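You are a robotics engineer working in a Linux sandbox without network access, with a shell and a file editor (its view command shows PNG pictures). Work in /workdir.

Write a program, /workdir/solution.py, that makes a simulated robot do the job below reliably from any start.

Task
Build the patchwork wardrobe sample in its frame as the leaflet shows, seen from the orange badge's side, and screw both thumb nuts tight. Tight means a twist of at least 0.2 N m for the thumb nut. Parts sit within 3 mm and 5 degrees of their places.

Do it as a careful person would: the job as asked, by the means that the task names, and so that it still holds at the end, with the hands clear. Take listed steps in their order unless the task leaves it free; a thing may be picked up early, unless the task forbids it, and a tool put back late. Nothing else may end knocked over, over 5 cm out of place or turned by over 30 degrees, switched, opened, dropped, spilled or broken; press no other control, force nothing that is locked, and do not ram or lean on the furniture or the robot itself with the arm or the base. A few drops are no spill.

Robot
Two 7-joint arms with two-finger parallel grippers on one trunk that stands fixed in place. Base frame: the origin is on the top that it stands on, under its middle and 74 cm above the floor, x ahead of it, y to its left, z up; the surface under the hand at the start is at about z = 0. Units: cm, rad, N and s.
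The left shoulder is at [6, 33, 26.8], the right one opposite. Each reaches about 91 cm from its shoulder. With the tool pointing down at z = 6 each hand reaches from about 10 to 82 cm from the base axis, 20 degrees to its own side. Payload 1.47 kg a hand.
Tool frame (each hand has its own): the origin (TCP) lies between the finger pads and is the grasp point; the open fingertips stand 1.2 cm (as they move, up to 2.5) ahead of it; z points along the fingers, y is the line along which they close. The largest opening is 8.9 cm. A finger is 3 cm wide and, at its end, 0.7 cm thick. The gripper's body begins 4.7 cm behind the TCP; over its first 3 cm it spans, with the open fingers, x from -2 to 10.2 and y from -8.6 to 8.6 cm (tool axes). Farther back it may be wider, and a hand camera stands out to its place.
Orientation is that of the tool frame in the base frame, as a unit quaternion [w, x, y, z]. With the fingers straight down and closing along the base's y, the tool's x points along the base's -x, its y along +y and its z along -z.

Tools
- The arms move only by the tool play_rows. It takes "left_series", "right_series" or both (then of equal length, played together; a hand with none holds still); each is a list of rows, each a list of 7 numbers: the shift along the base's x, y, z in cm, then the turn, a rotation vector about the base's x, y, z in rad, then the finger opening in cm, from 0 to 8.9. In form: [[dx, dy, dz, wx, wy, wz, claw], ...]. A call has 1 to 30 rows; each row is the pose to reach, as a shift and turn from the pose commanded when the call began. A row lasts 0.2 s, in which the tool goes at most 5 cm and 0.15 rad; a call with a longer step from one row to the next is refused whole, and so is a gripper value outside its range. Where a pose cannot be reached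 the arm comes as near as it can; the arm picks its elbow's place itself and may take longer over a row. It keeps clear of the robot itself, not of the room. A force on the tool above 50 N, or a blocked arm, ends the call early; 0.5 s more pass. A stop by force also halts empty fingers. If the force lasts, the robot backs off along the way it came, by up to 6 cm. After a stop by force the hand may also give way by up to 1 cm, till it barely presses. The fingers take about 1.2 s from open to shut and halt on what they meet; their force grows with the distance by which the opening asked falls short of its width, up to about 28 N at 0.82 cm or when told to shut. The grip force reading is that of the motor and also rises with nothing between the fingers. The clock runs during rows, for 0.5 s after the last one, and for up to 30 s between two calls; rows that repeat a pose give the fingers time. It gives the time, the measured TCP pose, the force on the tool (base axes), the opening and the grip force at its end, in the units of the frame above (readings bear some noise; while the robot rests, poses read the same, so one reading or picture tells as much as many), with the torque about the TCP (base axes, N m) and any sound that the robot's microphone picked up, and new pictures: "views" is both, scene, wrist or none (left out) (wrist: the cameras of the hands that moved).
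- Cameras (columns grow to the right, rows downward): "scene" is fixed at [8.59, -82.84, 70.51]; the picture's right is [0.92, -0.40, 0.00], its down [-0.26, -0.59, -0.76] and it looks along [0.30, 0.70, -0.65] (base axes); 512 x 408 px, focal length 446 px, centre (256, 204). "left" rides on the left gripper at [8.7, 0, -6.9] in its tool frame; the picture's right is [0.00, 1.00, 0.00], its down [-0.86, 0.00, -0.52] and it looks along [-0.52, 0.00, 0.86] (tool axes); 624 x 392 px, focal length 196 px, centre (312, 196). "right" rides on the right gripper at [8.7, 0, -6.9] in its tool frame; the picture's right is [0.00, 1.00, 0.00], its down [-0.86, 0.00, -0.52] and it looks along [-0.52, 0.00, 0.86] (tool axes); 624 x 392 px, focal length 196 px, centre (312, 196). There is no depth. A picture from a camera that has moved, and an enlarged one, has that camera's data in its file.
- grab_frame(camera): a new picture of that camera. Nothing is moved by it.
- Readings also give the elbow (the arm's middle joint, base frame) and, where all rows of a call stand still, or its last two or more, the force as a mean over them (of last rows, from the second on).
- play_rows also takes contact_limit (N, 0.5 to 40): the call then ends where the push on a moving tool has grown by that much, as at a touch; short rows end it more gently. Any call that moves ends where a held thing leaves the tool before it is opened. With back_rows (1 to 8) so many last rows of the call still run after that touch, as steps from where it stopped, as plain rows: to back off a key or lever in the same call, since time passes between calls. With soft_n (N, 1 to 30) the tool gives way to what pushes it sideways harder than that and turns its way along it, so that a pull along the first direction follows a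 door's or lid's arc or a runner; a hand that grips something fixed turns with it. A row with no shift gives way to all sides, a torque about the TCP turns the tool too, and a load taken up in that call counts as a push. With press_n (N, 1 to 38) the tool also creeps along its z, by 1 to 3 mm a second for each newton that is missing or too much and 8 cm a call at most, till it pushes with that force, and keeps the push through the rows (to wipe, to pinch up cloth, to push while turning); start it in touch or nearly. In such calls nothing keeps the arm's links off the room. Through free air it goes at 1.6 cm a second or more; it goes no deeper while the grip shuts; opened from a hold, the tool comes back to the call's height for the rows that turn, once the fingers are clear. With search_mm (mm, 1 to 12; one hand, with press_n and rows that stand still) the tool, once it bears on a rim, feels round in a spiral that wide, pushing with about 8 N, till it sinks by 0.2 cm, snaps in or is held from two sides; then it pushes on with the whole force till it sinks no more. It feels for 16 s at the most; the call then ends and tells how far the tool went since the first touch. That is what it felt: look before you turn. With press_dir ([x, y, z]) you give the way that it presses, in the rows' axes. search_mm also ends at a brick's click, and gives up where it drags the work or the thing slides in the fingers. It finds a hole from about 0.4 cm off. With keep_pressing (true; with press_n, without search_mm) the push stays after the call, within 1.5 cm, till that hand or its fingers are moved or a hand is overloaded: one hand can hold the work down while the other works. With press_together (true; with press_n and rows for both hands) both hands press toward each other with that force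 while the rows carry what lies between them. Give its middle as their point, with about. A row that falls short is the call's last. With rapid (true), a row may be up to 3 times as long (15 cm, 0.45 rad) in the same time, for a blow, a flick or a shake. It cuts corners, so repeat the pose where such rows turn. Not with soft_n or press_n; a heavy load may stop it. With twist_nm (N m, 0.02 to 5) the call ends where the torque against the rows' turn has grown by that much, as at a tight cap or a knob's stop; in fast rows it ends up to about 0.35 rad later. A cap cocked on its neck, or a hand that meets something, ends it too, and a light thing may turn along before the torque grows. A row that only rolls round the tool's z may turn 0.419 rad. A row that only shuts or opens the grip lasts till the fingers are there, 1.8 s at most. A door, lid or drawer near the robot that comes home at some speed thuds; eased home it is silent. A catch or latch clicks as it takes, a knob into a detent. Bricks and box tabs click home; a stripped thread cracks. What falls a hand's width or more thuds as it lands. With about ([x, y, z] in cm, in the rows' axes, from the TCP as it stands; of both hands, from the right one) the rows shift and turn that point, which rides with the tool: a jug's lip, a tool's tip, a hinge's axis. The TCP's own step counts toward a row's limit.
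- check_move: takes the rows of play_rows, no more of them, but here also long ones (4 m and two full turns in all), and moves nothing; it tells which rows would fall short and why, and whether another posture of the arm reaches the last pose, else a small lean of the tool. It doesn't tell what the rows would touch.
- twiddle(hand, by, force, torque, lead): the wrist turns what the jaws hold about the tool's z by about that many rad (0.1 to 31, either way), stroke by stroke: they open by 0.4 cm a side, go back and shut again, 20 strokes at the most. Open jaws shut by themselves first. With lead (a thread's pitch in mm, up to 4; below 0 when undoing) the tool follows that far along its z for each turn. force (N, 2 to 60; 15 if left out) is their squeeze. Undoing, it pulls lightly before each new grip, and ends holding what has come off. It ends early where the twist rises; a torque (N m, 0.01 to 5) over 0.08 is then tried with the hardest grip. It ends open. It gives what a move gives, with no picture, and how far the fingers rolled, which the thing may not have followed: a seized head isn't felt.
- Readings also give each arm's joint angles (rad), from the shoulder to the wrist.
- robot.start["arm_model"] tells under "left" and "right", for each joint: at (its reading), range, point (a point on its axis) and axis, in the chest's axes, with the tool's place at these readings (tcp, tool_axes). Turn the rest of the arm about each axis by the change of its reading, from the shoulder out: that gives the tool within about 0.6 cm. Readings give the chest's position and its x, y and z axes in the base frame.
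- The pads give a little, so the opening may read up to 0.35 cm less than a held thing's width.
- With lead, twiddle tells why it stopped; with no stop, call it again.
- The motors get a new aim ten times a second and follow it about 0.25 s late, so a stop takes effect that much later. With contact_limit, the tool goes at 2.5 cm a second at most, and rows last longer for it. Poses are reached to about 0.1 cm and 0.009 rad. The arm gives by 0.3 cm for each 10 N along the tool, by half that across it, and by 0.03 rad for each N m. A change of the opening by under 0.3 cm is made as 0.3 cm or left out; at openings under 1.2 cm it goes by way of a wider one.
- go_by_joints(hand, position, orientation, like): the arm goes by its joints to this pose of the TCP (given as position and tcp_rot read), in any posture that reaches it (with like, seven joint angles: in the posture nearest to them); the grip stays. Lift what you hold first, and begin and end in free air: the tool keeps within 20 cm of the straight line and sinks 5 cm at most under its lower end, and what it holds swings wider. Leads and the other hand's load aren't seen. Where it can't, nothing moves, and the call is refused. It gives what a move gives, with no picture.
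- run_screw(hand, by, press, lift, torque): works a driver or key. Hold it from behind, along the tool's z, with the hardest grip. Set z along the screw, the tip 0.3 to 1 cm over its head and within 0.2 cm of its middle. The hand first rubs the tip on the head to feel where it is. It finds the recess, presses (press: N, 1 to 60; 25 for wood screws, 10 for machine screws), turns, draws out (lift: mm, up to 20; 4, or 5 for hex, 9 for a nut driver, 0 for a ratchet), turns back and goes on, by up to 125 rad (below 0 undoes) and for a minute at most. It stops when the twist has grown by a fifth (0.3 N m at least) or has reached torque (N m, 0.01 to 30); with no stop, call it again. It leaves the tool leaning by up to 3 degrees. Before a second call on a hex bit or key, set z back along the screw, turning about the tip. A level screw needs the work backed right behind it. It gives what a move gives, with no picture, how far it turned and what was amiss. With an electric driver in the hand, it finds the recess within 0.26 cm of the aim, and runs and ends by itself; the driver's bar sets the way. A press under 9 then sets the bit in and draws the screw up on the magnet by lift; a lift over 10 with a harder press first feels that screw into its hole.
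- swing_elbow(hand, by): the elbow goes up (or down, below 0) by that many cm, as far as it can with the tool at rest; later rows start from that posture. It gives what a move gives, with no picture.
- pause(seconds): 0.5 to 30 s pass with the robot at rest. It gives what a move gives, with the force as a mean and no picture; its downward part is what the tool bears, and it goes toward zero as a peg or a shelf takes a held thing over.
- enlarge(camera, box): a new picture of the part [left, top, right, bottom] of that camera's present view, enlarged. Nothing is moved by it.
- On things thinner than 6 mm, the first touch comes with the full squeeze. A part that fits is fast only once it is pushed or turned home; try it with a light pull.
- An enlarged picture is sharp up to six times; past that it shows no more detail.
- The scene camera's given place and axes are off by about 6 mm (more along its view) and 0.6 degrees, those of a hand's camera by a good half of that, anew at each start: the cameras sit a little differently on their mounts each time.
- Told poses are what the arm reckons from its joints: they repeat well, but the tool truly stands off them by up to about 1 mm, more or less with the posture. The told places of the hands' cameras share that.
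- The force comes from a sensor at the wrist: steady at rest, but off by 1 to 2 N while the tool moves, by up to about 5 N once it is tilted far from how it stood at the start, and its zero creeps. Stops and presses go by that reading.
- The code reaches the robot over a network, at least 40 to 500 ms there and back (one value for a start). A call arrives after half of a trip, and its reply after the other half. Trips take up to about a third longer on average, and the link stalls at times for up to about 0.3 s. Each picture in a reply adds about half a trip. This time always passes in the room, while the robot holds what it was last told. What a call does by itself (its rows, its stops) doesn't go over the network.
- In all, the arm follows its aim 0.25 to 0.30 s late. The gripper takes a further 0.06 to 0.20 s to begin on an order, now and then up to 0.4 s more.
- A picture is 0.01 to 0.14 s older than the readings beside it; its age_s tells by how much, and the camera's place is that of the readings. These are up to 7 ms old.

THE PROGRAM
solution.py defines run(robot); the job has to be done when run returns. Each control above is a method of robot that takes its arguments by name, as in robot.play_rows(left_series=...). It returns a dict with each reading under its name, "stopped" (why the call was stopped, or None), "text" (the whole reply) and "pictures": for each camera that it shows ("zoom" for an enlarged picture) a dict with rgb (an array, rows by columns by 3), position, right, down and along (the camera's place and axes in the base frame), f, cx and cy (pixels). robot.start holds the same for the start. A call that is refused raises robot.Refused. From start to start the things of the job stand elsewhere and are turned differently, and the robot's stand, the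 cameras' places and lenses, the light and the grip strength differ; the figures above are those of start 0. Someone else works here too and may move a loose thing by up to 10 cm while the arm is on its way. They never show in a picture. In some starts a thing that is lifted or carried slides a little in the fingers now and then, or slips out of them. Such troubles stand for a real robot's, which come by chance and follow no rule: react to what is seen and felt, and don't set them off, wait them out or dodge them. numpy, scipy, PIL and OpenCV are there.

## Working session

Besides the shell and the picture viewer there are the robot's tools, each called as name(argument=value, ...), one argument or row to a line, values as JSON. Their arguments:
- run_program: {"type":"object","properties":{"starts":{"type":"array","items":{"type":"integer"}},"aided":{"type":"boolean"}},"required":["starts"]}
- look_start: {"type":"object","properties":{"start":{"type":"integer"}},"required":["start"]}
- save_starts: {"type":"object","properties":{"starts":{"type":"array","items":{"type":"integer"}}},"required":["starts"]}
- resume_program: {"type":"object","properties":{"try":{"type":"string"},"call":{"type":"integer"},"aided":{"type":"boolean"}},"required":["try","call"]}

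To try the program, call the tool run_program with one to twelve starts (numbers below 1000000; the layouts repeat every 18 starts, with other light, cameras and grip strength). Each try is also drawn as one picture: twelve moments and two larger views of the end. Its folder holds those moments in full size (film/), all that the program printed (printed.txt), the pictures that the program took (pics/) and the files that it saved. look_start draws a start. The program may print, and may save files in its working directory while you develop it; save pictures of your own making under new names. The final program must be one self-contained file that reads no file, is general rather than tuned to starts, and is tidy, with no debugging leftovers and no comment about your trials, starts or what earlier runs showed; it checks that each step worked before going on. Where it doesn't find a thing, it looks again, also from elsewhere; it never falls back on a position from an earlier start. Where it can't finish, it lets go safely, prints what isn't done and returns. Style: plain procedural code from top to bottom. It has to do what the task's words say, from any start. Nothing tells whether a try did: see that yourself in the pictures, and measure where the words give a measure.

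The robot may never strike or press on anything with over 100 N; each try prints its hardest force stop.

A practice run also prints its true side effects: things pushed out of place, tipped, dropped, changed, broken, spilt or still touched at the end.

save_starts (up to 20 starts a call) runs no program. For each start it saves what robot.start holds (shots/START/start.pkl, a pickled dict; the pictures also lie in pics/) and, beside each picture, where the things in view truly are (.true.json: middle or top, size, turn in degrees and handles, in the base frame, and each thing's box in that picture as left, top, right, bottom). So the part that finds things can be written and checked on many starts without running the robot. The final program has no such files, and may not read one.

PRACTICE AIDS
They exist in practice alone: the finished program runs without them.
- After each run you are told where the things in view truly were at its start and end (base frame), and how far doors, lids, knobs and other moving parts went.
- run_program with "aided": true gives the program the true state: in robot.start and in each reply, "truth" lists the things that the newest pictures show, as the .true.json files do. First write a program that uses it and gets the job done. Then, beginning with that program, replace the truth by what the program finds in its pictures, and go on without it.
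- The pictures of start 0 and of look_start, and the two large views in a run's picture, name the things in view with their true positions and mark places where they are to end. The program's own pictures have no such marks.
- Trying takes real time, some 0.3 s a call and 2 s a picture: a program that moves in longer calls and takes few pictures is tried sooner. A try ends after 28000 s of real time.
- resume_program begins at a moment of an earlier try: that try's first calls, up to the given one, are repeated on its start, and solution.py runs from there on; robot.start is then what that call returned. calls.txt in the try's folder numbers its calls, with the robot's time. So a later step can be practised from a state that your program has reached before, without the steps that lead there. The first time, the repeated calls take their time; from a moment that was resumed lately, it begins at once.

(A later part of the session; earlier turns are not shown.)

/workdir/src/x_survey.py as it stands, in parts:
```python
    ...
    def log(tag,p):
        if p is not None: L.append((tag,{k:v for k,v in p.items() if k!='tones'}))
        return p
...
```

run_program(
  starts=[18,19,21,22,23,24,25,26,27],
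)

```text
start 18: the program ran to its end; ended at 131 s after 76 calls; force stops 0; side effects: none; picture: runs/013_start18/film.png
truly, at the start (base frame, cm): grooved stile middle [47.1, 47.2, 10.6], turned -84.0 degrees; grooved stile middle [33.2, -39.6, 10.6], turned -83.0 degrees; tall panel middle [43.2, 31.4, 4.0], turned -97.0 degrees; trim strip middle [26.2, 18.0, 0.6], turned -80.0 degrees; medium panel middle [30.3, -26.0, 2.8], turned -90.0 degrees; trim strip middle [23.0, -11.3, 0.6], turned -88.0 degrees; low panel middle [44.3, -31.1, 1.4], turned -100.0 degrees; medium panel middle [38.4, 32.0, 2.8], turned -97.0 degrees; trim strip middle [18.5, -15.2, 0.6], turned -93.0 degrees; tall panel middle [39.9, -26.0, 4.0], turned -90.0 degrees; trim strip middle [54.4, 18.9, 0.6], turned 4.0 degrees; low panel middle [9.9, 17.1, 1.4], turned 75.0 degrees; medium panel middle [33.7, 32.6, 2.8], turned -97.0 degrees; trim strip middle [23.4, 1.3, 0.6], turned 127.0 degrees; low panel middle [23.2, 52.0, 1.4], turned -175.0 degrees; trim strip middle [7.9, -18.9, 0.6], turned 112.0 degrees
truly, at the end (base frame, cm): grooved stile middle [47.1, 47.2, 10.6], turned -84.0 degrees; grooved stile middle [33.2, -39.6, 10.6], turned -83.0 degrees; tall panel middle [43.2, 31.4, 4.0], turned -97.0 degrees; trim strip middle [26.2, 18.0, 0.6], turned -80.0 degrees; medium panel middle [30.3, -26.0, 2.8], turned -90.0 degrees; trim strip middle [23.0, -11.3, 0.6], turned -88.0 degrees; low panel middle [44.3, -31.1, 1.4], turned -100.0 degrees; medium panel middle [38.4, 32.0, 2.8], turned -97.0 degrees; trim strip middle [18.5, -15.2, 0.6], turned -93.0 degrees; tall panel middle [39.9, -26.0, 4.0], turned -90.0 degrees; trim strip middle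 [54.4, 18.9, 0.6], turned 4.0 degrees; low panel middle [9.9, 17.1, 1.4], turned 75.0 degrees; medium panel middle [33.7, 32.6, 2.8], turned -97.0 degrees; trim strip middle [23.4, 1.3, 0.6], turned 127.0 degrees; low panel middle [23.2, 52.0, 1.4], turned -175.0 degrees; trim strip middle [7.9, -18.9, 0.6], turned 112.0 degrees
[[ 0.31 36.85  4.24]
 [ 0.54 36.74  4.47]
 [ 2.04 37.04  3.83]
 [ 2.38 37.37  4.18]]

start 19: the program ran to its end; ended at 126 s after 75 calls; force stops 0; side effects: none; picture: runs/013_start19/film.png
truly, at the start (base frame, cm): grooved stile middle [42.0, 41.2, 10.6], turned -85.0 degrees; grooved stile middle [23.4, -45.0, 10.6], turned -89.0 degrees; tall panel middle [33.8, 26.3, 4.0], turned -98.0 degrees; trim strip middle [12.0, -9.7, 0.6], turned 88.0 degrees; medium panel middle [21.2, -34.1, 2.8], turned -96.0 degrees; trim strip middle [8.8, 20.9, 0.6], turned -103.0 degrees; low panel middle [36.1, -42.2, 1.4], turned 89.0 degrees; medium panel middle [29.1, 27.0, 2.8], turned -98.0 degrees; trim strip middle [0.7, -16.5, 0.6], turned 7.0 degrees; tall panel middle [30.8, -35.1, 4.0], turned -96.0 degrees; low panel middle [18.7, 17.6, 1.4], turned 170.0 degrees; medium panel middle [24.3, 27.6, 2.8], turned -98.0 degrees; trim strip middle [21.3, -16.5, 0.6], turned 64.0 degrees; low panel middle [25.9, 53.5, 1.4], turned 43.0 degrees; trim strip middle [46.3, -9.1, 0.6], turned 67.0 degrees; tall panel middle [26.0, -34.6, 4.0], turned -96.0 degrees
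truly, at the end (base frame, cm): grooved stile middle [42.0, 41.2, 10.6], turned -85.0 degrees; grooved stile middle [23.4, -45.0, 10.6], turned -89.0 degrees; tall panel middle [33.8, 26.3, 4.0], turned -98.0 degrees; trim strip middle [12.0, -9.7, 0.6], turned 88.0 degrees; medium panel middle [21.2, -34.1, 2.8], turned -96.0 degrees; trim strip middle [8.8, 20.9, 0.6], turned -103.0 degrees; low panel middle [36.1, -42.2, 1.4], turned 89.0 degrees; medium panel middle [29.1, 27.0, 2.8], turned -98.0 degrees; trim strip middle [0.7, -16.5, 0.6], turned 7.0 degrees; tall panel middle [30.8, -35.1, 4.0], turned -96.0 degrees; trim strip middle [12.9, 4.5, 0.6], turned 114.0 degrees; low panel middle [18.7, 17.6, 1.4], turned 170.0 degrees; medium panel middle [24.3, 27.6, 2.8], turned -98.0 degrees; trim strip middle [21.3, -16.5, 0.6], turned 64.0 degrees; low panel middle [25.9, 53.5, 1.4], turned 43.0 degrees; trim strip middle [46.3, -9.1, 0.6], turned 67.0 degrees
[[ 0.12 32.38 -0.51]
 [ 0.26 32.35 -0.64]
 [ 0.54 32.47 -0.59]
 [ 1.2  32.7  -0.  ]]

start 21: the program ran to its end; ended at 117 s after 76 calls; force stops 0; side effects: none; picture: runs/013_start21/film.png
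truly, at the start (base frame, cm): grooved stile middle [41.4, 34.9, 10.6], turned -104.0 degrees; grooved stile middle [38.8, -53.3, 10.6], turned -57.0 degrees; tall panel middle [43.9, 23.1, 4.0], turned -90.0 degrees; trim strip middle [14.1, 10.3, 0.6], turned -74.0 degrees; medium panel middle [21.8, -34.1, 2.8], turned -95.0 degrees; trim strip middle [23.7, -6.8, 0.6], turned -46.0 degrees; low panel middle [17.5, -44.5, 1.4], turned -6.0 degrees; medium panel middle [39.1, 23.1, 2.8], turned -90.0 degrees; trim strip middle [11.4, -15.6, 0.6], turned -21.0 degrees; tall panel middle [31.4, -35.0, 4.0], turned -95.0 degrees; trim strip middle [16.9, -2.4, 0.6], turned -90.0 degrees; low panel middle [27.3, 38.3, 1.4], turned 71.0 degrees; medium panel middle [34.3, 23.1, 2.8], turned -90.0 degrees; trim strip middle [20.5, 11.1, 0.6], turned 87.0 degrees; low panel middle [24.7, 23.0, 2.0], turned -90.0 degrees; trim strip middle [52.4, -3.7, 0.6], turned -26.0 degrees
truly, at the end (base frame, cm): grooved stile middle [41.4, 34.9, 10.6], turned -104.0 degrees; grooved stile middle [38.8, -53.3, 10.6], turned -57.0 degrees; tall panel middle [43.9, 23.1, 4.0], turned -90.0 degrees; trim strip middle [14.1, 10.3, 0.6], turned -74.0 degrees; medium panel middle [21.8, -34.1, 2.8], turned -95.0 degrees; trim strip middle [23.7, -6.8, 0.6], turned -46.0 degrees; low panel middle [17.5, -44.5, 1.4], turned -6.0 degrees; medium panel middle [39.1, 23.1, 2.8], turned -90.0 degrees; trim strip middle [11.4, -15.6, 0.6], turned -21.0 degrees; tall panel middle [31.4, -35.0, 4.0], turned -95.0 degrees; trim strip middle [16.9, -2.4, 0.6], turned -90.0 degrees; low panel middle [27.3, 38.3, 1.4], turned 71.0 degrees; medium panel middle [34.3, 23.1, 2.8], turned -90.0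 degrees; trim strip middle [20.5, 11.1, 0.6], turned 87.0 degrees; low panel middle [24.7, 23.0, 2.0], turned -90.0 degrees; trim strip middle [52.4, -3.7, 0.6], turned -26.0 degrees
[[ 0.3  37.98 -6.13]
 [ 0.52 38.12 -5.88]
 [ 0.54 37.67 -6.43]
 [ 1.92 37.64 -6.06]]

start 22: the program ran to its end; ended at 124 s after 76 calls; force stops 0; side effects: none; picture: runs/013_start22/film.png
truly, at the start (base frame, cm): grooved stile middle [33.6, 34.6, 10.6], turned -102.0 degrees; grooved stile middle [47.9, -48.9, 10.6], turned -91.0 degrees; tall panel middle [44.2, 23.9, 4.0], turned -91.0 degrees; trim strip middle [24.0, 4.6, 0.6], turned 170.0 degrees; medium panel middle [35.0, -33.8, 2.8], turned -96.0 degrees; trim strip middle [23.9, -15.1, 0.6], turned -107.0 degrees; low panel middle [32.9, -59.7, 1.4], turned -150.0 degrees; medium panel middle [39.4, 24.0, 2.8], turned -91.0 degrees; trim strip middle [17.7, -16.7, 0.6], turned 103.0 degrees; tall panel middle [44.6, -34.8, 4.0], turned -96.0 degrees; trim strip middle [28.8, -4.5, 0.6], turned -96.0 degrees; low panel middle [25.3, 43.5, 1.4], turned 24.0 degrees; medium panel middle [34.6, 24.1, 2.8], turned -91.0 degrees; trim strip middle [18.9, 18.4, 0.6], turned -65.0 degrees; low panel middle [52.8, 21.3, 1.4], turned -93.0 degrees; trim strip middle [21.8, -35.0, 0.6], turned -131.0 degrees
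truly, at the end (base frame, cm): grooved stile middle [33.6, 34.6, 10.6], turned -102.0 degrees; grooved stile middle [47.9, -48.9, 10.6], turned -91.0 degrees; tall panel middle [44.2, 23.9, 4.0], turned -91.0 degrees; trim strip middle [24.0, 4.6, 0.6], turned 170.0 degrees; medium panel middle [35.0, -33.8, 2.8], turned -96.0 degrees; trim strip middle [23.9, -15.1, 0.6], turned -107.0 degrees; low panel middle [32.9, -59.7, 1.4], turned -150.0 degrees; medium panel middle [39.4, 24.0, 2.8], turned -91.0 degrees; trim strip middle [17.7, -16.7, 0.6], turned 103.0 degrees; tall panel middle [44.6, -34.8, 4.0], turned -96.0 degrees; trim strip middle [28.8, -4.5, 0.6], turned -96.0 degrees; low panel middle [25.3, 43.5, 1.4], turned 24.0 degrees; medium panel middle [34.6, 24.1, 2.8], turned -91.0 degrees; trim strip middle [18.9, 18.4, 0.6], turned -65.0 degrees; low panel middle [52.8, 21.3, 1.4], turned -93.0 degrees; trim strip middle [21.8, -35.0, 0.6], turned -131.0 degrees
[[ 0.63 37.38 -6.02]
 [ 0.63 37.1  -6.24]
 [ 2.02 37.69 -5.89]
 [ 2.29 37.78 -6.25]]

start 23: the program ran to its end; ended at 126 s after 75 calls; force stops 0; side effects: none; picture: runs/013_start23/film.png
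truly, at the start (base frame, cm): grooved stile middle [50.1, 27.6, 10.6], turned -124.0 degrees; grooved stile middle [33.7, -61.9, 10.6], turned -86.0 degrees; tall panel middle [48.7, 16.3, 4.0], turned -85.0 degrees; trim strip middle [14.8, -3.0, 0.6], turned 164.0 degrees; medium panel middle [34.5, -49.0, 2.8], turned -92.0 degrees; trim strip middle [16.4, -16.1, 0.6], turned -147.0 degrees; low panel middle [17.0, -28.4, 1.4], turned -93.0 degrees; medium panel middle [43.9, 15.9, 2.8], turned -85.0 degrees; trim strip middle [24.7, -31.1, 0.6], turned -99.0 degrees; tall panel middle [44.1, -49.4, 4.0], turned -92.0 degrees; trim strip middle [21.4, 3.3, 0.6], turned 161.0 degrees; low panel middle [60.1, -8.4, 1.4], turned -71.0 degrees; medium panel middle [39.1, 15.5, 2.8], turned -85.0 degrees; trim strip middle [26.9, -18.4, 0.6], turned -91.0 degrees; trim strip middle [52.4, -29.9, 0.6], turned -108.0 degrees; tall panel middle [39.3, -49.2, 4.0], turned -92.0 degrees
truly, at the end (base frame, cm): grooved stile middle [50.1, 27.6, 10.6], turned -124.0 degrees; grooved stile middle [33.7, -61.9, 10.6], turned -86.0 degrees; tall panel middle [48.7, 16.3, 4.0], turned -85.0 degrees; trim strip middle [14.8, -3.0, 0.6], turned 164.0 degrees; medium panel middle [34.5, -49.0, 2.8], turned -92.0 degrees; trim strip middle [16.4, -16.1, 0.6], turned -147.0 degrees; low panel middle [17.0, -28.4, 1.4], turned -93.0 degrees; medium panel middle [43.9, 15.9, 2.8], turned -85.0 degrees; trim strip middle [24.7, -31.1, 0.6], turned -99.0 degrees; tall panel middle [44.1, -49.4, 4.0], turned -92.0 degrees; trim strip middle [21.4, 3.3, 0.6], turned 161.0 degrees; low panel middle [60.1, -8.4, 1.4], turned -71.0 degrees; medium panel middle [39.1, 15.5, 2.8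], turned -85.0 degrees; trim strip middle [26.9, -18.4, 0.6], turned -91.0 degrees; low panel middle [13.3, 14.9, 1.4], turned 109.0 degrees; trim strip middle [52.4, -29.9, 0.6], turned -108.0 degrees
[[  0.7   38.01 -15.75]
 [  0.79  38.07 -15.7 ]
 [  1.09  38.03 -16.05]
 [  2.06  37.13 -15.89]]

start 24: the program ran to its end; ended at 129 s after 76 calls; force stops 0; side effects: none; picture: runs/013_start24/film.png
truly, at the start (base frame, cm): grooved stile middle [35.0, 37.1, 10.6], turned -73.0 degrees; grooved stile middle [39.7, -48.5, 10.6], turned -65.0 degrees; tall panel middle [47.9, 25.3, 4.0], turned -76.0 degrees; medium panel middle [26.0, -34.9, 2.8], turned -87.0 degrees; trim strip middle [19.3, -14.5, 0.6], turned -159.0 degrees; low panel middle [32.3, -58.9, 1.4], turned -45.0 degrees; medium panel middle [43.2, 24.2, 2.8], turned -76.0 degrees; trim strip middle [10.3, -21.1, 0.6], turned 106.0 degrees; tall panel middle [35.6, -34.4, 4.0], turned -87.0 degrees; trim strip middle [58.3, 1.1, 0.6], turned 46.0 degrees; low panel middle [33.9, 21.9, 2.0], turned -76.0 degrees; medium panel middle [38.5, 23.0, 2.8], turned -76.0 degrees; trim strip middle [12.3, -3.9, 0.6], turned -21.0 degrees; low panel middle [29.2, 20.7, 2.0], turned -76.0 degrees; trim strip middle [52.5, -11.2, 0.6], turned -80.0 degrees; tall panel middle [30.8, -34.6, 4.0], turned -87.0 degrees
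truly, at the end (base frame, cm): grooved stile middle [35.0, 37.1, 10.6], turned -73.0 degrees; grooved stile middle [39.7, -48.5, 10.6], turned -65.0 degrees; tall panel middle [47.9, 25.3, 4.0], turned -76.0 degrees; trim strip middle [12.4, 23.0, 0.6], turned -125.0 degrees; medium panel middle [26.0, -34.9, 2.8], turned -87.0 degrees; trim strip middle [19.3, -14.5, 0.6], turned -159.0 degrees; low panel middle [32.3, -58.9, 1.4], turned -45.0 degrees; medium panel middle [43.2, 24.2, 2.8], turned -76.0 degrees; trim strip middle [10.3, -21.1, 0.6], turned 106.0 degrees; tall panel middle [35.6, -34.4, 4.0], turned -87.0 degrees; trim strip middle [58.3, 1.1, 0.6], turned 46.0 degrees; low panel middle [33.9, 21.9, 2.0], turned -76.0 degrees; medium panel middle [38.5, 23.0, 2.8], turned -76.0 degrees; trim strip middle [12.3, -3.9, 0.6], turned -21.0 degrees; low panel middle [29.2, 20.7, 2.0], turned -76.0 degrees; trim strip middle [52.5, -11.2, 0.6], turned -80.0 degrees
[[ 0.71 37.26 -5.55]
 [ 1.23 37.49 -5.7 ]
 [ 1.78 37.44 -5.9 ]
 [ 2.19 37.25 -5.67]]

start 25: the program ran to its end; ended at 128 s after 76 calls; force stops 0; side effects: none; picture: runs/013_start25/film.png
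truly, at the start (base frame, cm): grooved stile middle [51.9, 34.3, 10.6], turned -82.0 degrees; grooved stile middle [38.8, -55.1, 10.6], turned -72.0 degrees; tall panel middle [52.6, 22.5, 4.0], turned -74.0 degrees; trim strip middle [17.2, 16.8, 0.6], turned -69.0 degrees; medium panel middle [28.5, -40.7, 2.8], turned -92.0 degrees; trim strip middle [22.7, 1.8, 0.6], turned -113.0 degrees; medium panel middle [48.0, 21.2, 2.8], turned -74.0 degrees; trim strip middle [23.1, -24.1, 0.6], turned -92.0 degrees; tall panel middle [38.1, -41.1, 4.0], turned -92.0 degrees; trim strip middle [54.9, -10.6, 0.6], turned -3.0 degrees; low panel middle [18.6, 37.8, 1.4], turned 177.0 degrees; medium panel middle [43.4, 19.8, 2.8], turned -74.0 degrees; trim strip middle [18.4, -10.4, 0.6], turned -107.0 degrees; low panel middle [34.2, 17.2, 2.0], turned -74.0 degrees; trim strip middle [10.4, 6.1, 0.6], turned 96.0 degrees; tall panel middle [33.3, -40.9, 4.0], turned -92.0 degrees
truly, at the end (base frame, cm): grooved stile middle [51.9, 34.3, 10.6], turned -82.0 degrees; grooved stile middle [38.8, -55.1, 10.6], turned -72.0 degrees; tall panel middle [52.6, 22.5, 4.0], turned -74.0 degrees; trim strip middle [17.2, 16.8, 0.6], turned -69.0 degrees; medium panel middle [28.5, -40.7, 2.8], turned -92.0 degrees; trim strip middle [22.7, 1.8, 0.6], turned -113.0 degrees; low panel middle [17.1, -28.0, 1.4], turned -83.0 degrees; medium panel middle [48.0, 21.2, 2.8], turned -74.0 degrees; trim strip middle [23.1, -24.1, 0.6], turned -92.0 degrees; tall panel middle [38.1, -41.1, 4.0], turned -92.0 degrees; trim strip middle [54.9, -10.6, 0.6], turned -3.0 degrees; low panel middle [18.6, 37.8, 1.4], turned 177.0 degrees; medium panel middle [43.4, 19.8, 2.8], turned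 -74.0 degrees; trim strip middle [18.4, -10.4, 0.6], turned -107.0 degrees; low panel middle [34.2, 17.2, 2.0], turned -74.0 degrees; trim strip middle [10.4, 6.1, 0.6], turned 96.0 degrees
[[  0.56  37.79 -10.92]
 [  1.03  37.78 -11.02]
 [  1.33  37.8  -10.66]
 [  1.71  36.74 -11.07]]

start 26: the program ran to its end; ended at 140 s after 76 calls; force stops 0; side effects: none; picture: runs/013_start26/film.png
truly, at the start (base frame, cm): grooved stile middle [43.2, 50.2, 10.6], turned -82.0 degrees; grooved stile middle [48.8, -28.8, 10.6], turned -100.0 degrees; tall panel middle [50.8, 39.7, 4.0], turned -86.0 degrees; trim strip middle [18.9, -0.4, 0.6], turned 8.0 degrees; medium panel middle [31.3, -28.4, 2.8], turned -78.0 degrees; trim strip middle [12.6, 19.7, 0.6], turned 114.0 degrees; low panel middle [10.6, -16.9, 1.4], turned 117.0 degrees; medium panel middle [46.0, 39.4, 2.8], turned -86.0 degrees; trim strip middle [20.5, -10.2, 0.6], turned 50.0 degrees; tall panel middle [40.7, -26.3, 4.0], turned -78.0 degrees; trim strip middle [58.9, 3.0, 0.6], turned -109.0 degrees; low panel middle [36.4, 38.8, 2.0], turned -86.0 degrees; medium panel middle [41.2, 39.1, 2.8], turned -86.0 degrees; trim strip middle [27.9, 1.0, 0.6], turned -90.0 degrees; low panel middle [20.8, 47.8, 1.4], turned 38.0 degrees; trim strip middle [20.9, 13.8, 0.6], turned -63.0 degrees
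truly, at the end (base frame, cm): grooved stile middle [43.2, 50.2, 10.6], turned -82.0 degrees; grooved stile middle [48.8, -28.8, 10.6], turned -100.0 degrees; tall panel middle [50.8, 39.7, 4.0], turned -86.0 degrees; trim strip middle [18.9, -0.4, 0.6], turned 8.0 degrees; medium panel middle [31.3, -28.4, 2.8], turned -78.0 degrees; trim strip middle [12.6, 19.7, 0.6], turned 114.0 degrees; low panel middle [10.6, -16.9, 1.4], turned 117.0 degrees; medium panel middle [46.0, 39.4, 2.8], turned -86.0 degrees; trim strip middle [20.5, -10.2, 0.6], turned 50.0 degrees; tall panel middle [40.7, -26.3, 4.0], turned -78.0 degrees; trim strip middle [58.9, 3.0, 0.6], turned -109.0 degrees; low panel middle [36.4, 38.8, 2.0], turned -86.0 degrees; medium panel middle [41.2, 39.1, 2.8], turned -86.0 degrees; trim strip middle [27.9, 1.0, 0.6], turned -90.0 degrees; low panel middle [20.8, 47.8, 1.4], turned 38.0 degrees; trim strip middle [20.9, 13.8, 0.6], turned -63.0 degrees
[[ 0.15 36.81  3.96]
 [ 0.48 37.4   4.27]
 [ 1.08 37.38  4.01]
 [ 1.64 37.62  3.76]]

start 27: the program ran to its end; ended at 134 s after 75 calls; force stops 0; side effects: none; picture: runs/013_start27/film.png
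truly, at the start (base frame, cm): grooved stile middle [35.4, 45.4, 10.6], turned -98.0 degrees; grooved stile middle [24.4, -41.7, 10.6], turned -97.0 degrees; tall panel middle [38.7, 27.5, 4.0], turned -90.0 degrees; trim strip middle [10.7, -2.4, 0.6], turned 102.0 degrees; medium panel middle [19.0, -29.6, 2.8], turned -92.0 degrees; trim strip middle [8.5, -12.0, 0.6], turned -178.0 degrees; low panel middle [15.8, -56.1, 1.4], turned -77.0 degrees; medium panel middle [33.9, 27.5, 2.8], turned -90.0 degrees; tall panel middle [28.6, -30.0, 4.0], turned -92.0 degrees; trim strip middle [13.7, 9.2, 0.6], turned -7.0 degrees; low panel middle [9.3, 25.4, 1.4], turned 4.0 degrees; medium panel middle [29.1, 27.6, 2.8], turned -90.0 degrees; low panel middle [19.9, 41.8, 1.4], turned 40.0 degrees; trim strip middle [42.2, 12.6, 0.6], turned -133.0 degrees; tall panel middle [23.8, -29.8, 4.0], turned -92.0 degrees; top rail middle [21.6, -1.0, 0.7], turned -90.0 degrees
truly, at the end (base frame, cm): grooved stile middle [35.4, 45.4, 10.6], turned -98.0 degrees; grooved stile middle [24.4, -41.7, 10.6], turned -97.0 degrees; tall panel middle [38.7, 27.5, 4.0], turned -90.0 degrees; trim strip middle [10.7, -2.4, 0.6], turned 102.0 degrees; medium panel middle [19.0, -29.6, 2.8], turned -92.0 degrees; trim strip middle [8.5, -12.0, 0.6], turned -178.0 degrees; low panel middle [15.8, -56.1, 1.4], turned -77.0 degrees; medium panel middle [33.9, 27.5, 2.8], turned -90.0 degrees; trim strip middle [5.5, 12.0, 0.6], turned 84.0 degrees; tall panel middle [28.6, -30.0, 4.0], turned -92.0 degrees; trim strip middle [13.7, 9.2, 0.6], turned -7.0 degrees; low panel middle [9.3, 25.4, 1.4], turned 4.0 degrees; medium panel middle [29.1, 27.6, 2.8], turned -90.0 degrees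; trim strip middle [15.3, -1.9, 0.6], turned -99.0 degrees; low panel middle [19.9, 41.8, 1.4], turned 40.0 degrees; trim strip middle [42.2, 12.6, 0.6], turned -133.0 degrees
[[ 0.18 27.74 -0.85]
 [ 1.11 27.66 -0.64]
 [ 1.54 27.47 -0.69]
 [ 1.68 27.92 -1.33]]
```

run_program(
  starts=[28,29,30,31,32,33,34,35],
)

```text
start 28: the program ran to its end; ended at 117 s after 76 calls; force stops 0; side effects: none; picture: runs/014_start28/film.png
truly, at the start (base frame, cm): grooved stile middle [38.9, 41.9, 10.6], turned -78.0 degrees; grooved stile middle [48.4, -47.6, 10.6], turned -77.0 degrees; tall panel middle [43.9, 29.6, 4.0], turned -89.0 degrees; trim strip middle [24.3, 3.9, 0.6], turned -74.0 degrees; medium panel middle [30.7, -35.6, 2.8], turned -82.0 degrees; trim strip middle [14.7, -2.1, 0.6], turned 141.0 degrees; low panel middle [20.8, -9.0, 1.4], turned -177.0 degrees; medium panel middle [39.1, 29.5, 2.8], turned -89.0 degrees; trim strip middle [49.0, -29.6, 0.6], turned -97.0 degrees; tall panel middle [40.2, -34.3, 4.0], turned -82.0 degrees; trim strip middle [49.5, 23.0, 0.6], turned 105.0 degrees; low panel middle [21.2, 45.7, 1.4], turned -144.0 degrees; medium panel middle [34.3, 29.4, 2.8], turned -89.0 degrees; trim strip middle [58.0, -15.4, 0.6], turned 34.0 degrees; low panel middle [11.5, 13.1, 1.4], turned 103.0 degrees; trim strip middle [54.6, 0.9, 0.6], turned -44.0 degrees
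truly, at the end (base frame, cm): grooved stile middle [38.9, 41.9, 10.6], turned -78.0 degrees; grooved stile middle [48.4, -47.6, 10.6], turned -77.0 degrees; tall panel middle [43.9, 29.6, 4.0], turned -89.0 degrees; trim strip middle [24.3, 3.9, 0.6], turned -74.0 degrees; medium panel middle [30.7, -35.6, 2.8], turned -82.0 degrees; trim strip middle [14.7, -2.1, 0.6], turned 141.0 degrees; low panel middle [20.8, -9.0, 1.4], turned -177.0 degrees; medium panel middle [39.1, 29.5, 2.8], turned -89.0 degrees; trim strip middle [49.0, -29.6, 0.6], turned -97.0 degrees; tall panel middle [40.2, -34.3, 4.0], turned -82.0 degrees; trim strip middle [49.5, 23.0, 0.6], turned 105.0 degrees; low panel middle [21.2, 45.7, 1.4], turned -144.0 degrees; medium panel middle [34.3, 29.4, 2.8], turned -89.0 degrees; trim strip middle [58.0, -15.4, 0.6], turned 34.0 degrees; low panel middle [11.5, 13.1, 1.4], turned 103.0 degrees; trim strip middle [54.6, 0.9, 0.6], turned -44.0 degrees
[[ 0.41 37.02 -1.57]
 [ 0.78 37.37 -1.21]
 [ 1.32 37.18 -1.  ]
 [ 1.9  37.17 -1.4 ]]

start 29: the program ran to its end; ended at 124 s after 76 calls; force stops 0; side effects: none; picture: runs/014_start29/film.png
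truly, at the start (base frame, cm): grooved stile middle [34.2, 37.5, 10.6], turned -53.0 degrees; grooved stile middle [32.1, -48.6, 10.6], turned -84.0 degrees; tall panel middle [48.1, 26.4, 4.0], turned -86.0 degrees; trim strip middle [17.9, 0.0, 0.6], turned -89.0 degrees; medium panel middle [28.1, -35.0, 2.8], turned -81.0 degrees; trim strip middle [23.6, 11.6, 0.6], turned 81.0 degrees; low panel middle [11.0, -47.9, 1.4], turned 105.0 degrees; medium panel middle [43.3, 26.0, 2.8], turned -86.0 degrees; tall panel middle [37.6, -33.5, 4.0], turned -81.0 degrees; trim strip middle [11.7, 13.4, 0.6], turned 116.0 degrees; low panel middle [55.3, 13.5, 1.4], turned -18.0 degrees; medium panel middle [38.5, 25.7, 2.8], turned -86.0 degrees; trim strip middle [57.0, 2.6, 0.6], turned 84.0 degrees; low panel middle [16.4, 25.5, 1.4], turned -140.0 degrees; trim strip middle [23.8, -17.1, 0.6], turned -54.0 degrees; tall panel middle [32.9, -34.2, 4.0], turned -81.0 degrees
truly, at the end (base frame, cm): grooved stile middle [34.2, 37.5, 10.6], turned -53.0 degrees; grooved stile middle [32.1, -48.6, 10.6], turned -84.0 degrees; tall panel middle [48.1, 26.4, 4.0], turned -86.0 degrees; trim strip middle [17.9, 0.0, 0.6], turned -89.0 degrees; medium panel middle [28.1, -35.0, 2.8], turned -81.0 degrees; trim strip middle [23.6, 11.6, 0.6], turned 81.0 degrees; low panel middle [11.0, -47.9, 1.4], turned 105.0 degrees; medium panel middle [43.3, 26.0, 2.8], turned -86.0 degrees; trim strip middle [13.4, -13.7, 0.6], turned -157.0 degrees; tall panel middle [37.6, -33.5, 4.0], turned -81.0 degrees; trim strip middle [11.7, 13.4, 0.6], turned 116.0 degrees; low panel middle [55.3, 13.5, 1.4], turned -18.0 degrees; medium panel middle [38.5, 25.7, 2.8], turned -86.0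 degrees; trim strip middle [57.0, 2.6, 0.6], turned 84.0 degrees; low panel middle [16.4, 25.5, 1.4], turned -140.0 degrees; trim strip middle [23.8, -17.1, 0.6], turned -54.0 degrees
[[ 0.46 37.73 -6.27]
 [ 0.51 37.38 -6.83]
 [ 0.52 36.63 -7.01]
 [ 2.97 37.06 -6.97]]

start 30: the program ran to its end; ended at 121 s after 75 calls; force stops 0; side effects: none; picture: runs/014_start30/film.png
truly, at the start (base frame, cm): grooved stile middle [37.4, 51.7, 10.6], turned -89.0 degrees; grooved stile middle [41.0, -31.6, 10.6], turned -100.0 degrees; tall panel middle [36.5, 41.3, 4.0], turned -92.0 degrees; trim strip middle [9.5, 16.6, 0.6], turned -89.0 degrees; medium panel middle [19.4, -21.6, 2.8], turned -75.0 degrees; trim strip middle [51.8, 2.5, 0.6], turned 71.0 degrees; low panel middle [34.5, -20.4, 1.4], turned 95.0 degrees; medium panel middle [31.7, 41.5, 2.8], turned -92.0 degrees; trim strip middle [12.9, 4.2, 0.6], turned 58.0 degrees; tall panel middle [28.6, -19.1, 4.0], turned -75.0 degrees; trim strip middle [14.8, 20.3, 0.6], turned -80.0 degrees; low panel middle [46.3, 46.1, 1.4], turned 121.0 degrees; medium panel middle [26.9, 41.6, 2.8], turned -92.0 degrees; trim strip middle [18.6, 7.8, 0.6], turned -91.0 degrees; low panel middle [54.5, 17.6, 1.4], turned 68.0 degrees; trim strip middle [22.6, 5.4, 0.6], turned -98.0 degrees
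truly, at the end (base frame, cm): grooved stile middle [41.0, -31.6, 10.6], turned -100.0 degrees; tall panel middle [36.5, 41.3, 4.0], turned -92.0 degrees; trim strip middle [9.5, 16.6, 0.6], turned -89.0 degrees; medium panel middle [19.4, -21.6, 2.8], turned -75.0 degrees; trim strip middle [51.8, 2.5, 0.6], turned 71.0 degrees; low panel middle [34.5, -20.4, 1.4], turned 95.0 degrees; medium panel middle [31.7, 41.5, 2.8], turned -92.0 degrees; trim strip middle [12.9, 4.2, 0.6], turned 58.0 degrees; tall panel middle [28.6, -19.1, 4.0], turned -75.0 degrees; trim strip middle [14.8, 20.3, 0.6], turned -80.0 degrees; low panel middle [46.3, 46.1, 1.4], turned 121.0 degrees; medium panel middle [26.9, 41.6, 2.8], turned -92.0 degrees; trim strip middle [18.6, 7.8, 0.6], turned -91.0 degrees; low panel middle [54.5, 17.6, 1.4], turned 68.0 degrees; trim strip middle [22.6, 5.4, 0.6], turned -98.0 degrees; tall panel middle [24.0, -20.3, 4.0], turned -75.0 degrees
[[ 0.5  32.44  9.57]
 [ 0.86 32.71  8.18]
 [ 8.13 33.48  5.37]
 [12.28 33.09  8.27]]

start 31: the program ran to its end; ended at 129 s after 75 calls; force stops 0; side effects: none; picture: runs/014_start31/film.png
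truly, at the start (base frame, cm): grooved stile middle [38.9, 70.3, 10.6], turned -104.0 degrees; grooved stile middle [32.9, -17.1, 10.6], turned -84.0 degrees; tall panel middle [44.5, 53.5, 4.0], turned -93.0 degrees; trim strip middle [23.9, 38.5, 0.6], turned 94.0 degrees; medium panel middle [35.9, -3.8, 2.8], turned -92.0 degrees; trim strip middle [20.0, 25.5, 0.6], turned -133.0 degrees; low panel middle [12.2, 9.3, 1.4], turned -162.0 degrees; medium panel middle [39.7, 53.8, 2.8], turned -93.0 degrees; trim strip middle [14.1, 46.9, 0.6], turned 87.0 degrees; tall panel middle [45.5, -4.1, 4.0], turned -92.0 degrees; trim strip middle [52.8, 23.1, 0.6], turned 105.0 degrees; low panel middle [56.0, 47.7, 1.4], turned 110.0 degrees; medium panel middle [34.9, 54.1, 2.8], turned -93.0 degrees; trim strip middle [56.9, 8.9, 0.6], turned -169.0 degrees; low panel middle [9.8, 66.6, 1.4], turned 72.0 degrees; trim strip middle [16.6, -1.9, 0.6], turned -177.0 degrees
truly, at the end (base frame, cm): grooved stile middle [38.9, 70.3, 10.6], turned -104.0 degrees; grooved stile middle [32.9, -17.1, 10.6], turned -84.0 degrees; tall panel middle [44.5, 53.5, 4.0], turned -93.0 degrees; trim strip middle [23.9, 38.5, 0.6], turned 94.0 degrees; medium panel middle [35.9, -3.8, 2.8], turned -92.0 degrees; trim strip middle [20.0, 25.5, 0.6], turned -133.0 degrees; low panel middle [12.2, 9.3, 1.4], turned -162.0 degrees; medium panel middle [39.7, 53.8, 2.8], turned -93.0 degrees; trim strip middle [14.1, 46.9, 0.6], turned 87.0 degrees; tall panel middle [45.5, -4.1, 4.0], turned -92.0 degrees; trim strip middle [52.8, 23.1, 0.6], turned 105.0 degrees; low panel middle [56.0, 47.7, 1.4], turned 110.0 degrees; medium panel middle [34.9, 54.1, 2.8], turned -93.0 degrees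; trim strip middle [56.9, 8.9, 0.6], turned -169.0 degrees; low panel middle [9.8, 66.6, 1.4], turned 72.0 degrees; trim strip middle [16.6, -1.9, 0.6], turned -177.0 degrees
[[ 1.17 36.78 24.29]
 [ 2.11 37.53 23.75]
 [ 6.11 36.92 21.68]
 [ 7.15 36.23 26.09]]

start 32: the program ran to its end; ended at 127 s after 77 calls; force stops 0; side effects: none; picture: runs/014_start32/film.png
truly, at the start (base frame, cm): grooved stile middle [42.4, 41.0, 10.6], turned -97.0 degrees; grooved stile middle [40.4, -47.8, 10.6], turned -101.0 degrees; tall panel middle [42.8, 28.9, 4.0], turned -87.0 degrees; trim strip middle [23.9, 15.0, 0.6], turned -80.0 degrees; medium panel middle [22.7, -31.8, 2.8], turned -89.0 degrees; trim strip middle [18.4, 1.7, 0.6], turned 52.0 degrees; low panel middle [44.5, -34.1, 1.4], turned 41.0 degrees; medium panel middle [38.0, 28.7, 2.8], turned -87.0 degrees; trim strip middle [14.5, -22.3, 0.6], turned 24.0 degrees; tall panel middle [32.3, -31.6, 4.0], turned -89.0 degrees; trim strip middle [52.3, -2.4, 0.6], turned 90.0 degrees; low panel middle [30.4, 46.4, 1.4], turned 176.0 degrees; medium panel middle [33.2, 28.4, 2.8], turned -87.0 degrees; trim strip middle [14.4, 12.3, 0.6], turned -40.0 degrees; low panel middle [17.8, 43.0, 1.4], turned 89.0 degrees; trim strip middle [9.8, -7.9, 0.6], turned -163.0 degrees
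truly, at the end (base frame, cm): grooved stile middle [42.4, 41.0, 10.6], turned -97.0 degrees; grooved stile middle [40.4, -47.8, 10.6], turned -101.0 degrees; tall panel middle [42.8, 28.9, 4.0], turned -87.0 degrees; trim strip middle [23.9, 15.0, 0.6], turned -80.0 degrees; medium panel middle [22.7, -31.8, 2.8], turned -89.0 degrees; trim strip middle [18.4, 1.7, 0.6], turned 52.0 degrees; low panel middle [44.5, -34.1, 1.4], turned 41.0 degrees; medium panel middle [38.0, 28.7, 2.8], turned -87.0 degrees; trim strip middle [14.5, -22.3, 0.6], turned 24.0 degrees; tall panel middle [32.3, -31.6, 4.0], turned -89.0 degrees; trim strip middle [52.3, -2.4, 0.6], turned 90.0 degrees; low panel middle [30.4, 46.4, 1.4], turned 176.0 degrees; medium panel middle [33.2, 28.4, 2.8], turned -87.0 degrees; trim strip middle [14.4, 12.3, 0.6], turned -40.0 degrees; low panel middle [17.8, 43.0, 1.4], turned 89.0 degrees; trim strip middle [9.8, -7.9, 0.6], turned -163.0 degrees
[[ 0.56 37.28 -1.11]
 [ 0.62 37.55 -1.25]
 [ 1.   36.96 -1.07]
 [ 1.06 37.02 -0.39]]

start 33: the program ran to its end; ended at 115 s after 75 calls; force stops 0; side effects: none; picture: runs/014_start33/film.png
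truly, at the start (base frame, cm): grooved stile middle [37.4, 57.6, 10.6], turned -121.0 degrees; grooved stile middle [48.4, -18.0, 10.6], turned -115.0 degrees; tall panel middle [44.9, 44.6, 4.0], turned -89.0 degrees; trim strip middle [19.4, 20.4, 0.6], turned 35.0 degrees; medium panel middle [30.2, -14.0, 2.8], turned -88.0 degrees; trim strip middle [22.3, 11.8, 0.6], turned -9.0 degrees; medium panel middle [40.1, 44.5, 2.8], turned -89.0 degrees; trim strip middle [16.2, 2.9, 0.6], turned 13.0 degrees; tall panel middle [39.8, -13.6, 4.0], turned -88.0 degrees; trim strip middle [25.0, 32.2, 0.6], turned -89.0 degrees; low panel middle [56.0, 45.7, 1.4], turned -95.0 degrees; medium panel middle [35.3, 44.4, 2.8], turned -89.0 degrees; trim strip middle [11.4, -9.8, 0.6], turned 102.0 degrees; low panel middle [54.1, 33.2, 1.4], turned -74.0 degrees; trim strip middle [52.7, 9.2, 0.6], turned -53.0 degrees; tall panel middle [35.0, -13.8, 4.0], turned -88.0 degrees
truly, at the end (base frame, cm): grooved stile middle [37.4, 57.6, 10.6], turned -121.0 degrees; grooved stile middle [48.4, -18.0, 10.6], turned -115.0 degrees; tall panel middle [44.9, 44.6, 4.0], turned -89.0 degrees; trim strip middle [19.4, 20.4, 0.6], turned 35.0 degrees; medium panel middle [30.2, -14.0, 2.8], turned -88.0 degrees; trim strip middle [22.3, 11.8, 0.6], turned -9.0 degrees; low panel middle [15.5, -23.2, 1.4], turned -33.0 degrees; medium panel middle [40.1, 44.5, 2.8], turned -89.0 degrees; trim strip middle [16.2, 2.9, 0.6], turned 13.0 degrees; tall panel middle [39.8, -13.6, 4.0], turned -88.0 degrees; trim strip middle [25.0, 32.2, 0.6], turned -89.0 degrees; low panel middle [56.0, 45.7, 1.4], turned -95.0 degrees; medium panel middle [35.3, 44.4, 2.8], turned -89.0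 degrees; trim strip middle [11.4, -9.8, 0.6], turned 102.0 degrees; low panel middle [54.1, 33.2, 1.4], turned -74.0 degrees; trim strip middle [52.7, 9.2, 0.6], turned -53.0 degrees
[[   0.74   37.4    13.95]
 [   2.     37.03   14.03]
 [   6.99 -195.55   -9.25]
 [   8.25   37.31   10.44]]

start 34: the program ran to its end; ended at 127 s after 75 calls; force stops 0; side effects: none; picture: runs/014_start34/film.png
truly, at the start (base frame, cm): grooved stile middle [40.5, 16.8, 10.6], turned -83.0 degrees; grooved stile middle [36.4, -71.6, 10.6], turned -71.0 degrees; tall panel middle [43.5, 3.0, 4.0], turned -92.0 degrees; trim strip middle [12.3, -19.3, 0.6], turned 75.0 degrees; medium panel middle [31.4, -59.6, 2.8], turned -79.0 degrees; low panel middle [57.7, -32.3, 1.4], turned -179.0 degrees; medium panel middle [38.7, 3.2, 2.8], turned -92.0 degrees; trim strip middle [9.6, -58.0, 0.6], turned -110.0 degrees; tall panel middle [40.8, -57.7, 4.0], turned -79.0 degrees; trim strip middle [50.7, 5.8, 0.6], turned -110.0 degrees; low panel middle [35.0, 25.1, 1.4], turned 9.0 degrees; medium panel middle [33.9, 3.3, 2.8], turned -92.0 degrees; trim strip middle [27.6, -15.2, 0.6], turned -92.0 degrees; low panel middle [19.3, -33.1, 1.4], turned 87.0 degrees; trim strip middle [21.8, -42.5, 0.6], turned 166.0 degrees; tall panel middle [36.1, -58.7, 4.0], turned -79.0 degrees
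truly, at the end (base frame, cm): grooved stile middle [40.5, 16.8, 10.6], turned -83.0 degrees; grooved stile middle [36.4, -71.6, 10.6], turned -71.0 degrees; tall panel middle [43.5, 3.0, 4.0], turned -92.0 degrees; trim strip middle [12.3, -19.3, 0.6], turned 75.0 degrees; medium panel middle [31.4, -59.6, 2.8], turned -79.0 degrees; trim strip middle [13.7, -3.6, 0.6], turned 23.0 degrees; low panel middle [57.7, -32.3, 1.4], turned -179.0 degrees; medium panel middle [38.7, 3.2, 2.8], turned -92.0 degrees; trim strip middle [9.6, -58.0, 0.6], turned -110.0 degrees; tall panel middle [40.8, -57.7, 4.0], turned -79.0 degrees; trim strip middle [50.7, 5.8, 0.6], turned -110.0 degrees; low panel middle [35.0, 25.1, 1.4], turned 9.0 degrees; medium panel middle [33.9, 3.3, 2.8], turned -92.0 degrees; trim strip middle [27.6, -15.2, 0.6], turned -92.0 degrees; low panel middle [19.3, -33.1, 1.4], turned 87.0 degrees; trim strip middle [21.8, -42.5, 0.6], turned 166.0 degrees
[[  0.4   37.16 -25.69]
 [  0.76  38.3  -25.68]
 [  1.88  37.06 -25.36]
 [  1.9   37.84 -25.39]]

start 35: the program ran to its end; ended at 119 s after 76 calls; force stops 0; side effects: none; picture: runs/014_start35/film.png
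truly, at the start (base frame, cm): grooved stile middle [35.4, 53.7, 10.6], turned -62.0 degrees; grooved stile middle [41.2, -31.8, 10.6], turned -128.0 degrees; tall panel middle [38.3, 38.8, 4.0], turned -96.0 degrees; trim strip middle [18.5, 29.0, 0.6], turned 180.0 degrees; medium panel middle [31.0, -18.8, 2.8], turned -98.0 degrees; low panel middle [26.2, -18.2, 2.0], turned -98.0 degrees; medium panel middle [33.6, 39.4, 2.8], turned -96.0 degrees; trim strip middle [12.6, -8.7, 0.6], turned 179.0 degrees; tall panel middle [40.5, -20.1, 4.0], turned -98.0 degrees; trim strip middle [12.2, 11.6, 0.6], turned -34.0 degrees; low panel middle [21.4, 17.4, 1.4], turned -75.0 degrees; medium panel middle [28.8, 39.9, 2.8], turned -96.0 degrees; trim strip middle [56.2, 4.9, 0.6], turned 16.0 degrees; low panel middle [50.3, 36.1, 1.4], turned -134.0 degrees; trim strip middle [50.0, 14.6, 0.6], turned 108.0 degrees; tall panel middle [35.7, -19.5, 4.0], turned -98.0 degrees
truly, at the end (base frame, cm): grooved stile middle [35.4, 53.7, 10.6], turned -62.0 degrees; grooved stile middle [41.2, -31.8, 10.6], turned -128.0 degrees; tall panel middle [38.3, 38.8, 4.0], turned -96.0 degrees; trim strip middle [18.5, 29.0, 0.6], turned 180.0 degrees; medium panel middle [31.0, -18.8, 2.8], turned -98.0 degrees; low panel middle [26.2, -18.2, 2.0], turned -98.0 degrees; medium panel middle [33.6, 39.4, 2.8], turned -96.0 degrees; trim strip middle [12.6, -8.7, 0.6], turned 179.0 degrees; tall panel middle [40.5, -20.1, 4.0], turned -98.0 degrees; trim strip middle [12.2, 11.6, 0.6], turned -34.0 degrees; low panel middle [21.4, 17.4, 1.4], turned -75.0 degrees; medium panel middle [28.8, 39.9, 2.8], turned -96.0 degrees; trim strip middle [56.2, 4.9, 0.6], turned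 16.0 degrees; low panel middle [50.3, 36.1, 1.4], turned -134.0 degrees; trim strip middle [50.0, 14.6, 0.6], turned 108.0 degrees; tall panel middle [35.7, -19.5, 4.0], turned -98.0 degrees
[[ 0.77 33.04  9.38]
 [ 0.97 33.16  8.79]
 [ 2.15 31.52 10.2 ]
 [ 2.62 32.73  9.16]]
```

```bash
cd /workdir
ls shots/0/pics; python3 -c "
import json
d=json.load(open('shots/0/pics/000_scene.true.json'))
print(type(d), (d[:2] if isinstance(d,list) else {k:(v[:2] if isinstance(v,list) else v) for k,v in d.items()}))
"
cat > ds.py <<'E'
import pickle,glob,json,numpy as np,cv2
def load(s):
    f=glob.glob(f'/workdir/runs/01[234]_start{s}/log.pkl')[0]
    return pickle.load(open(f,'rb'))
def mont(ims,n,out,k=1):
    h=max(i.shape[0] for i in ims); w=max(i.shape[1] for i in ims)
    M=np.zeros((h*((len(ims)+n-1)//n),w*n,3),np.uint8)
    for j,i in enumerate(ims): M[j//n*h:j//n*h+i.shape[0],j%n*w:j%n*w+i.shape[1]]=i
    if k!=1: M=cv2.resize(M,None,fx=k,fy=k,interpolation=cv2.INTER_AREA)
    cv2.imwrite(out,M[...,::-1])
E
python3 -c "
from ds import *
L=load(31)
mont([p['rgb'] for t,p in L if t=='survey'],3,'/tmp/a.png',0.85)
"
```

```text
000_left.json
000_left.png
000_left.true.json
000_right.json
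000_right.png
000_right.true.json
000_scene.json
000_scene.png
000_scene.true.json
<class 'dict'> {'time_s': 0.0, 'things': [{'name': 'grooved stile', 'centre': [47.1, 47.2, 10.6], 'size': [2.0, 1.9, 19.6], 'yaw': -84.0, 'tilt': 0, 'foot_top_z': [0.8, 20.4], 'box': [196, 47, 205, 101]}, {'name': 'grooved stile', 'centre': [33.2, -39.6, 10.6], 'size': [2.0, 1.9, 19.6], 'yaw': -83.0, 'tilt': 0, 'foot_top_z': [0.8, 20.4], 'box': [274, 249, 294, 324]}]}
```

View /tmp/a.png

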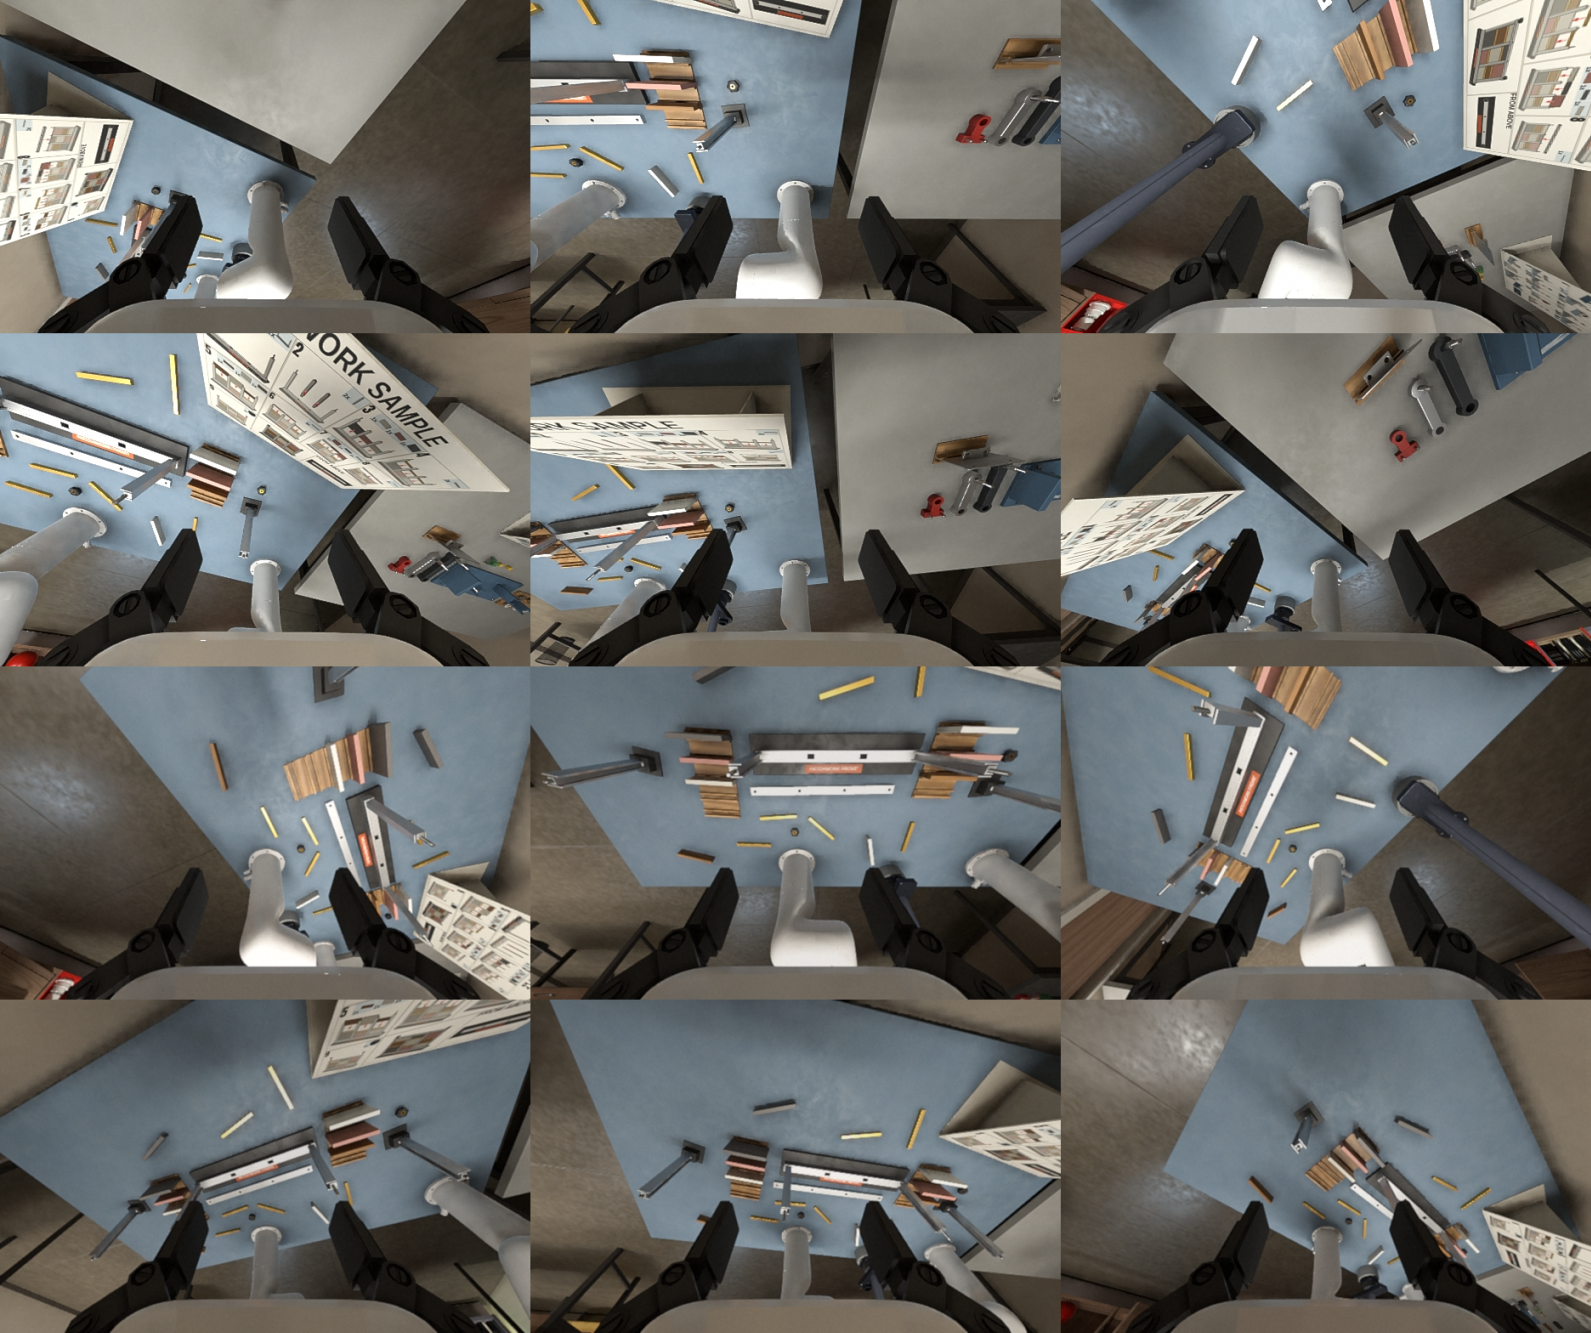

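```bash
cd /workdir && python3 -c "
from ds import *
L=load(20)
print([t for t,p in L])
ims=[p['rgb'] for t,p in L if t!='survey']
mont(ims[:12],4,'/tmp/a.png',0.62)
mont([load(s)[1][1]['rgb'][:260] for s in range(18,36)],6,'/tmp/b.png',0.42)
"
```

```text
['survey', 'survey', 'survey', 'survey', 'survey', 'survey', 'survey', 'survey', 'survey', 'survey', 'survey', 'survey', 'cwide', 'cbase', 'cpost', 'cpost', 'cwide', 'cbase', 'cpost', 'cpost', 'cwide', 'cbase', 'cpost', 'cpost', 'cwide', 'cbase', 'cpost', 'cpost', 'cwide', 'cbase', 'cpost', 'cpost', 'cwide', 'cbase', 'cpost', 'cpost', 'cwide', 'cbase', 'cpost', 'cpost', 'cwide', 'cbase', 'cpost', 'cpost']
```

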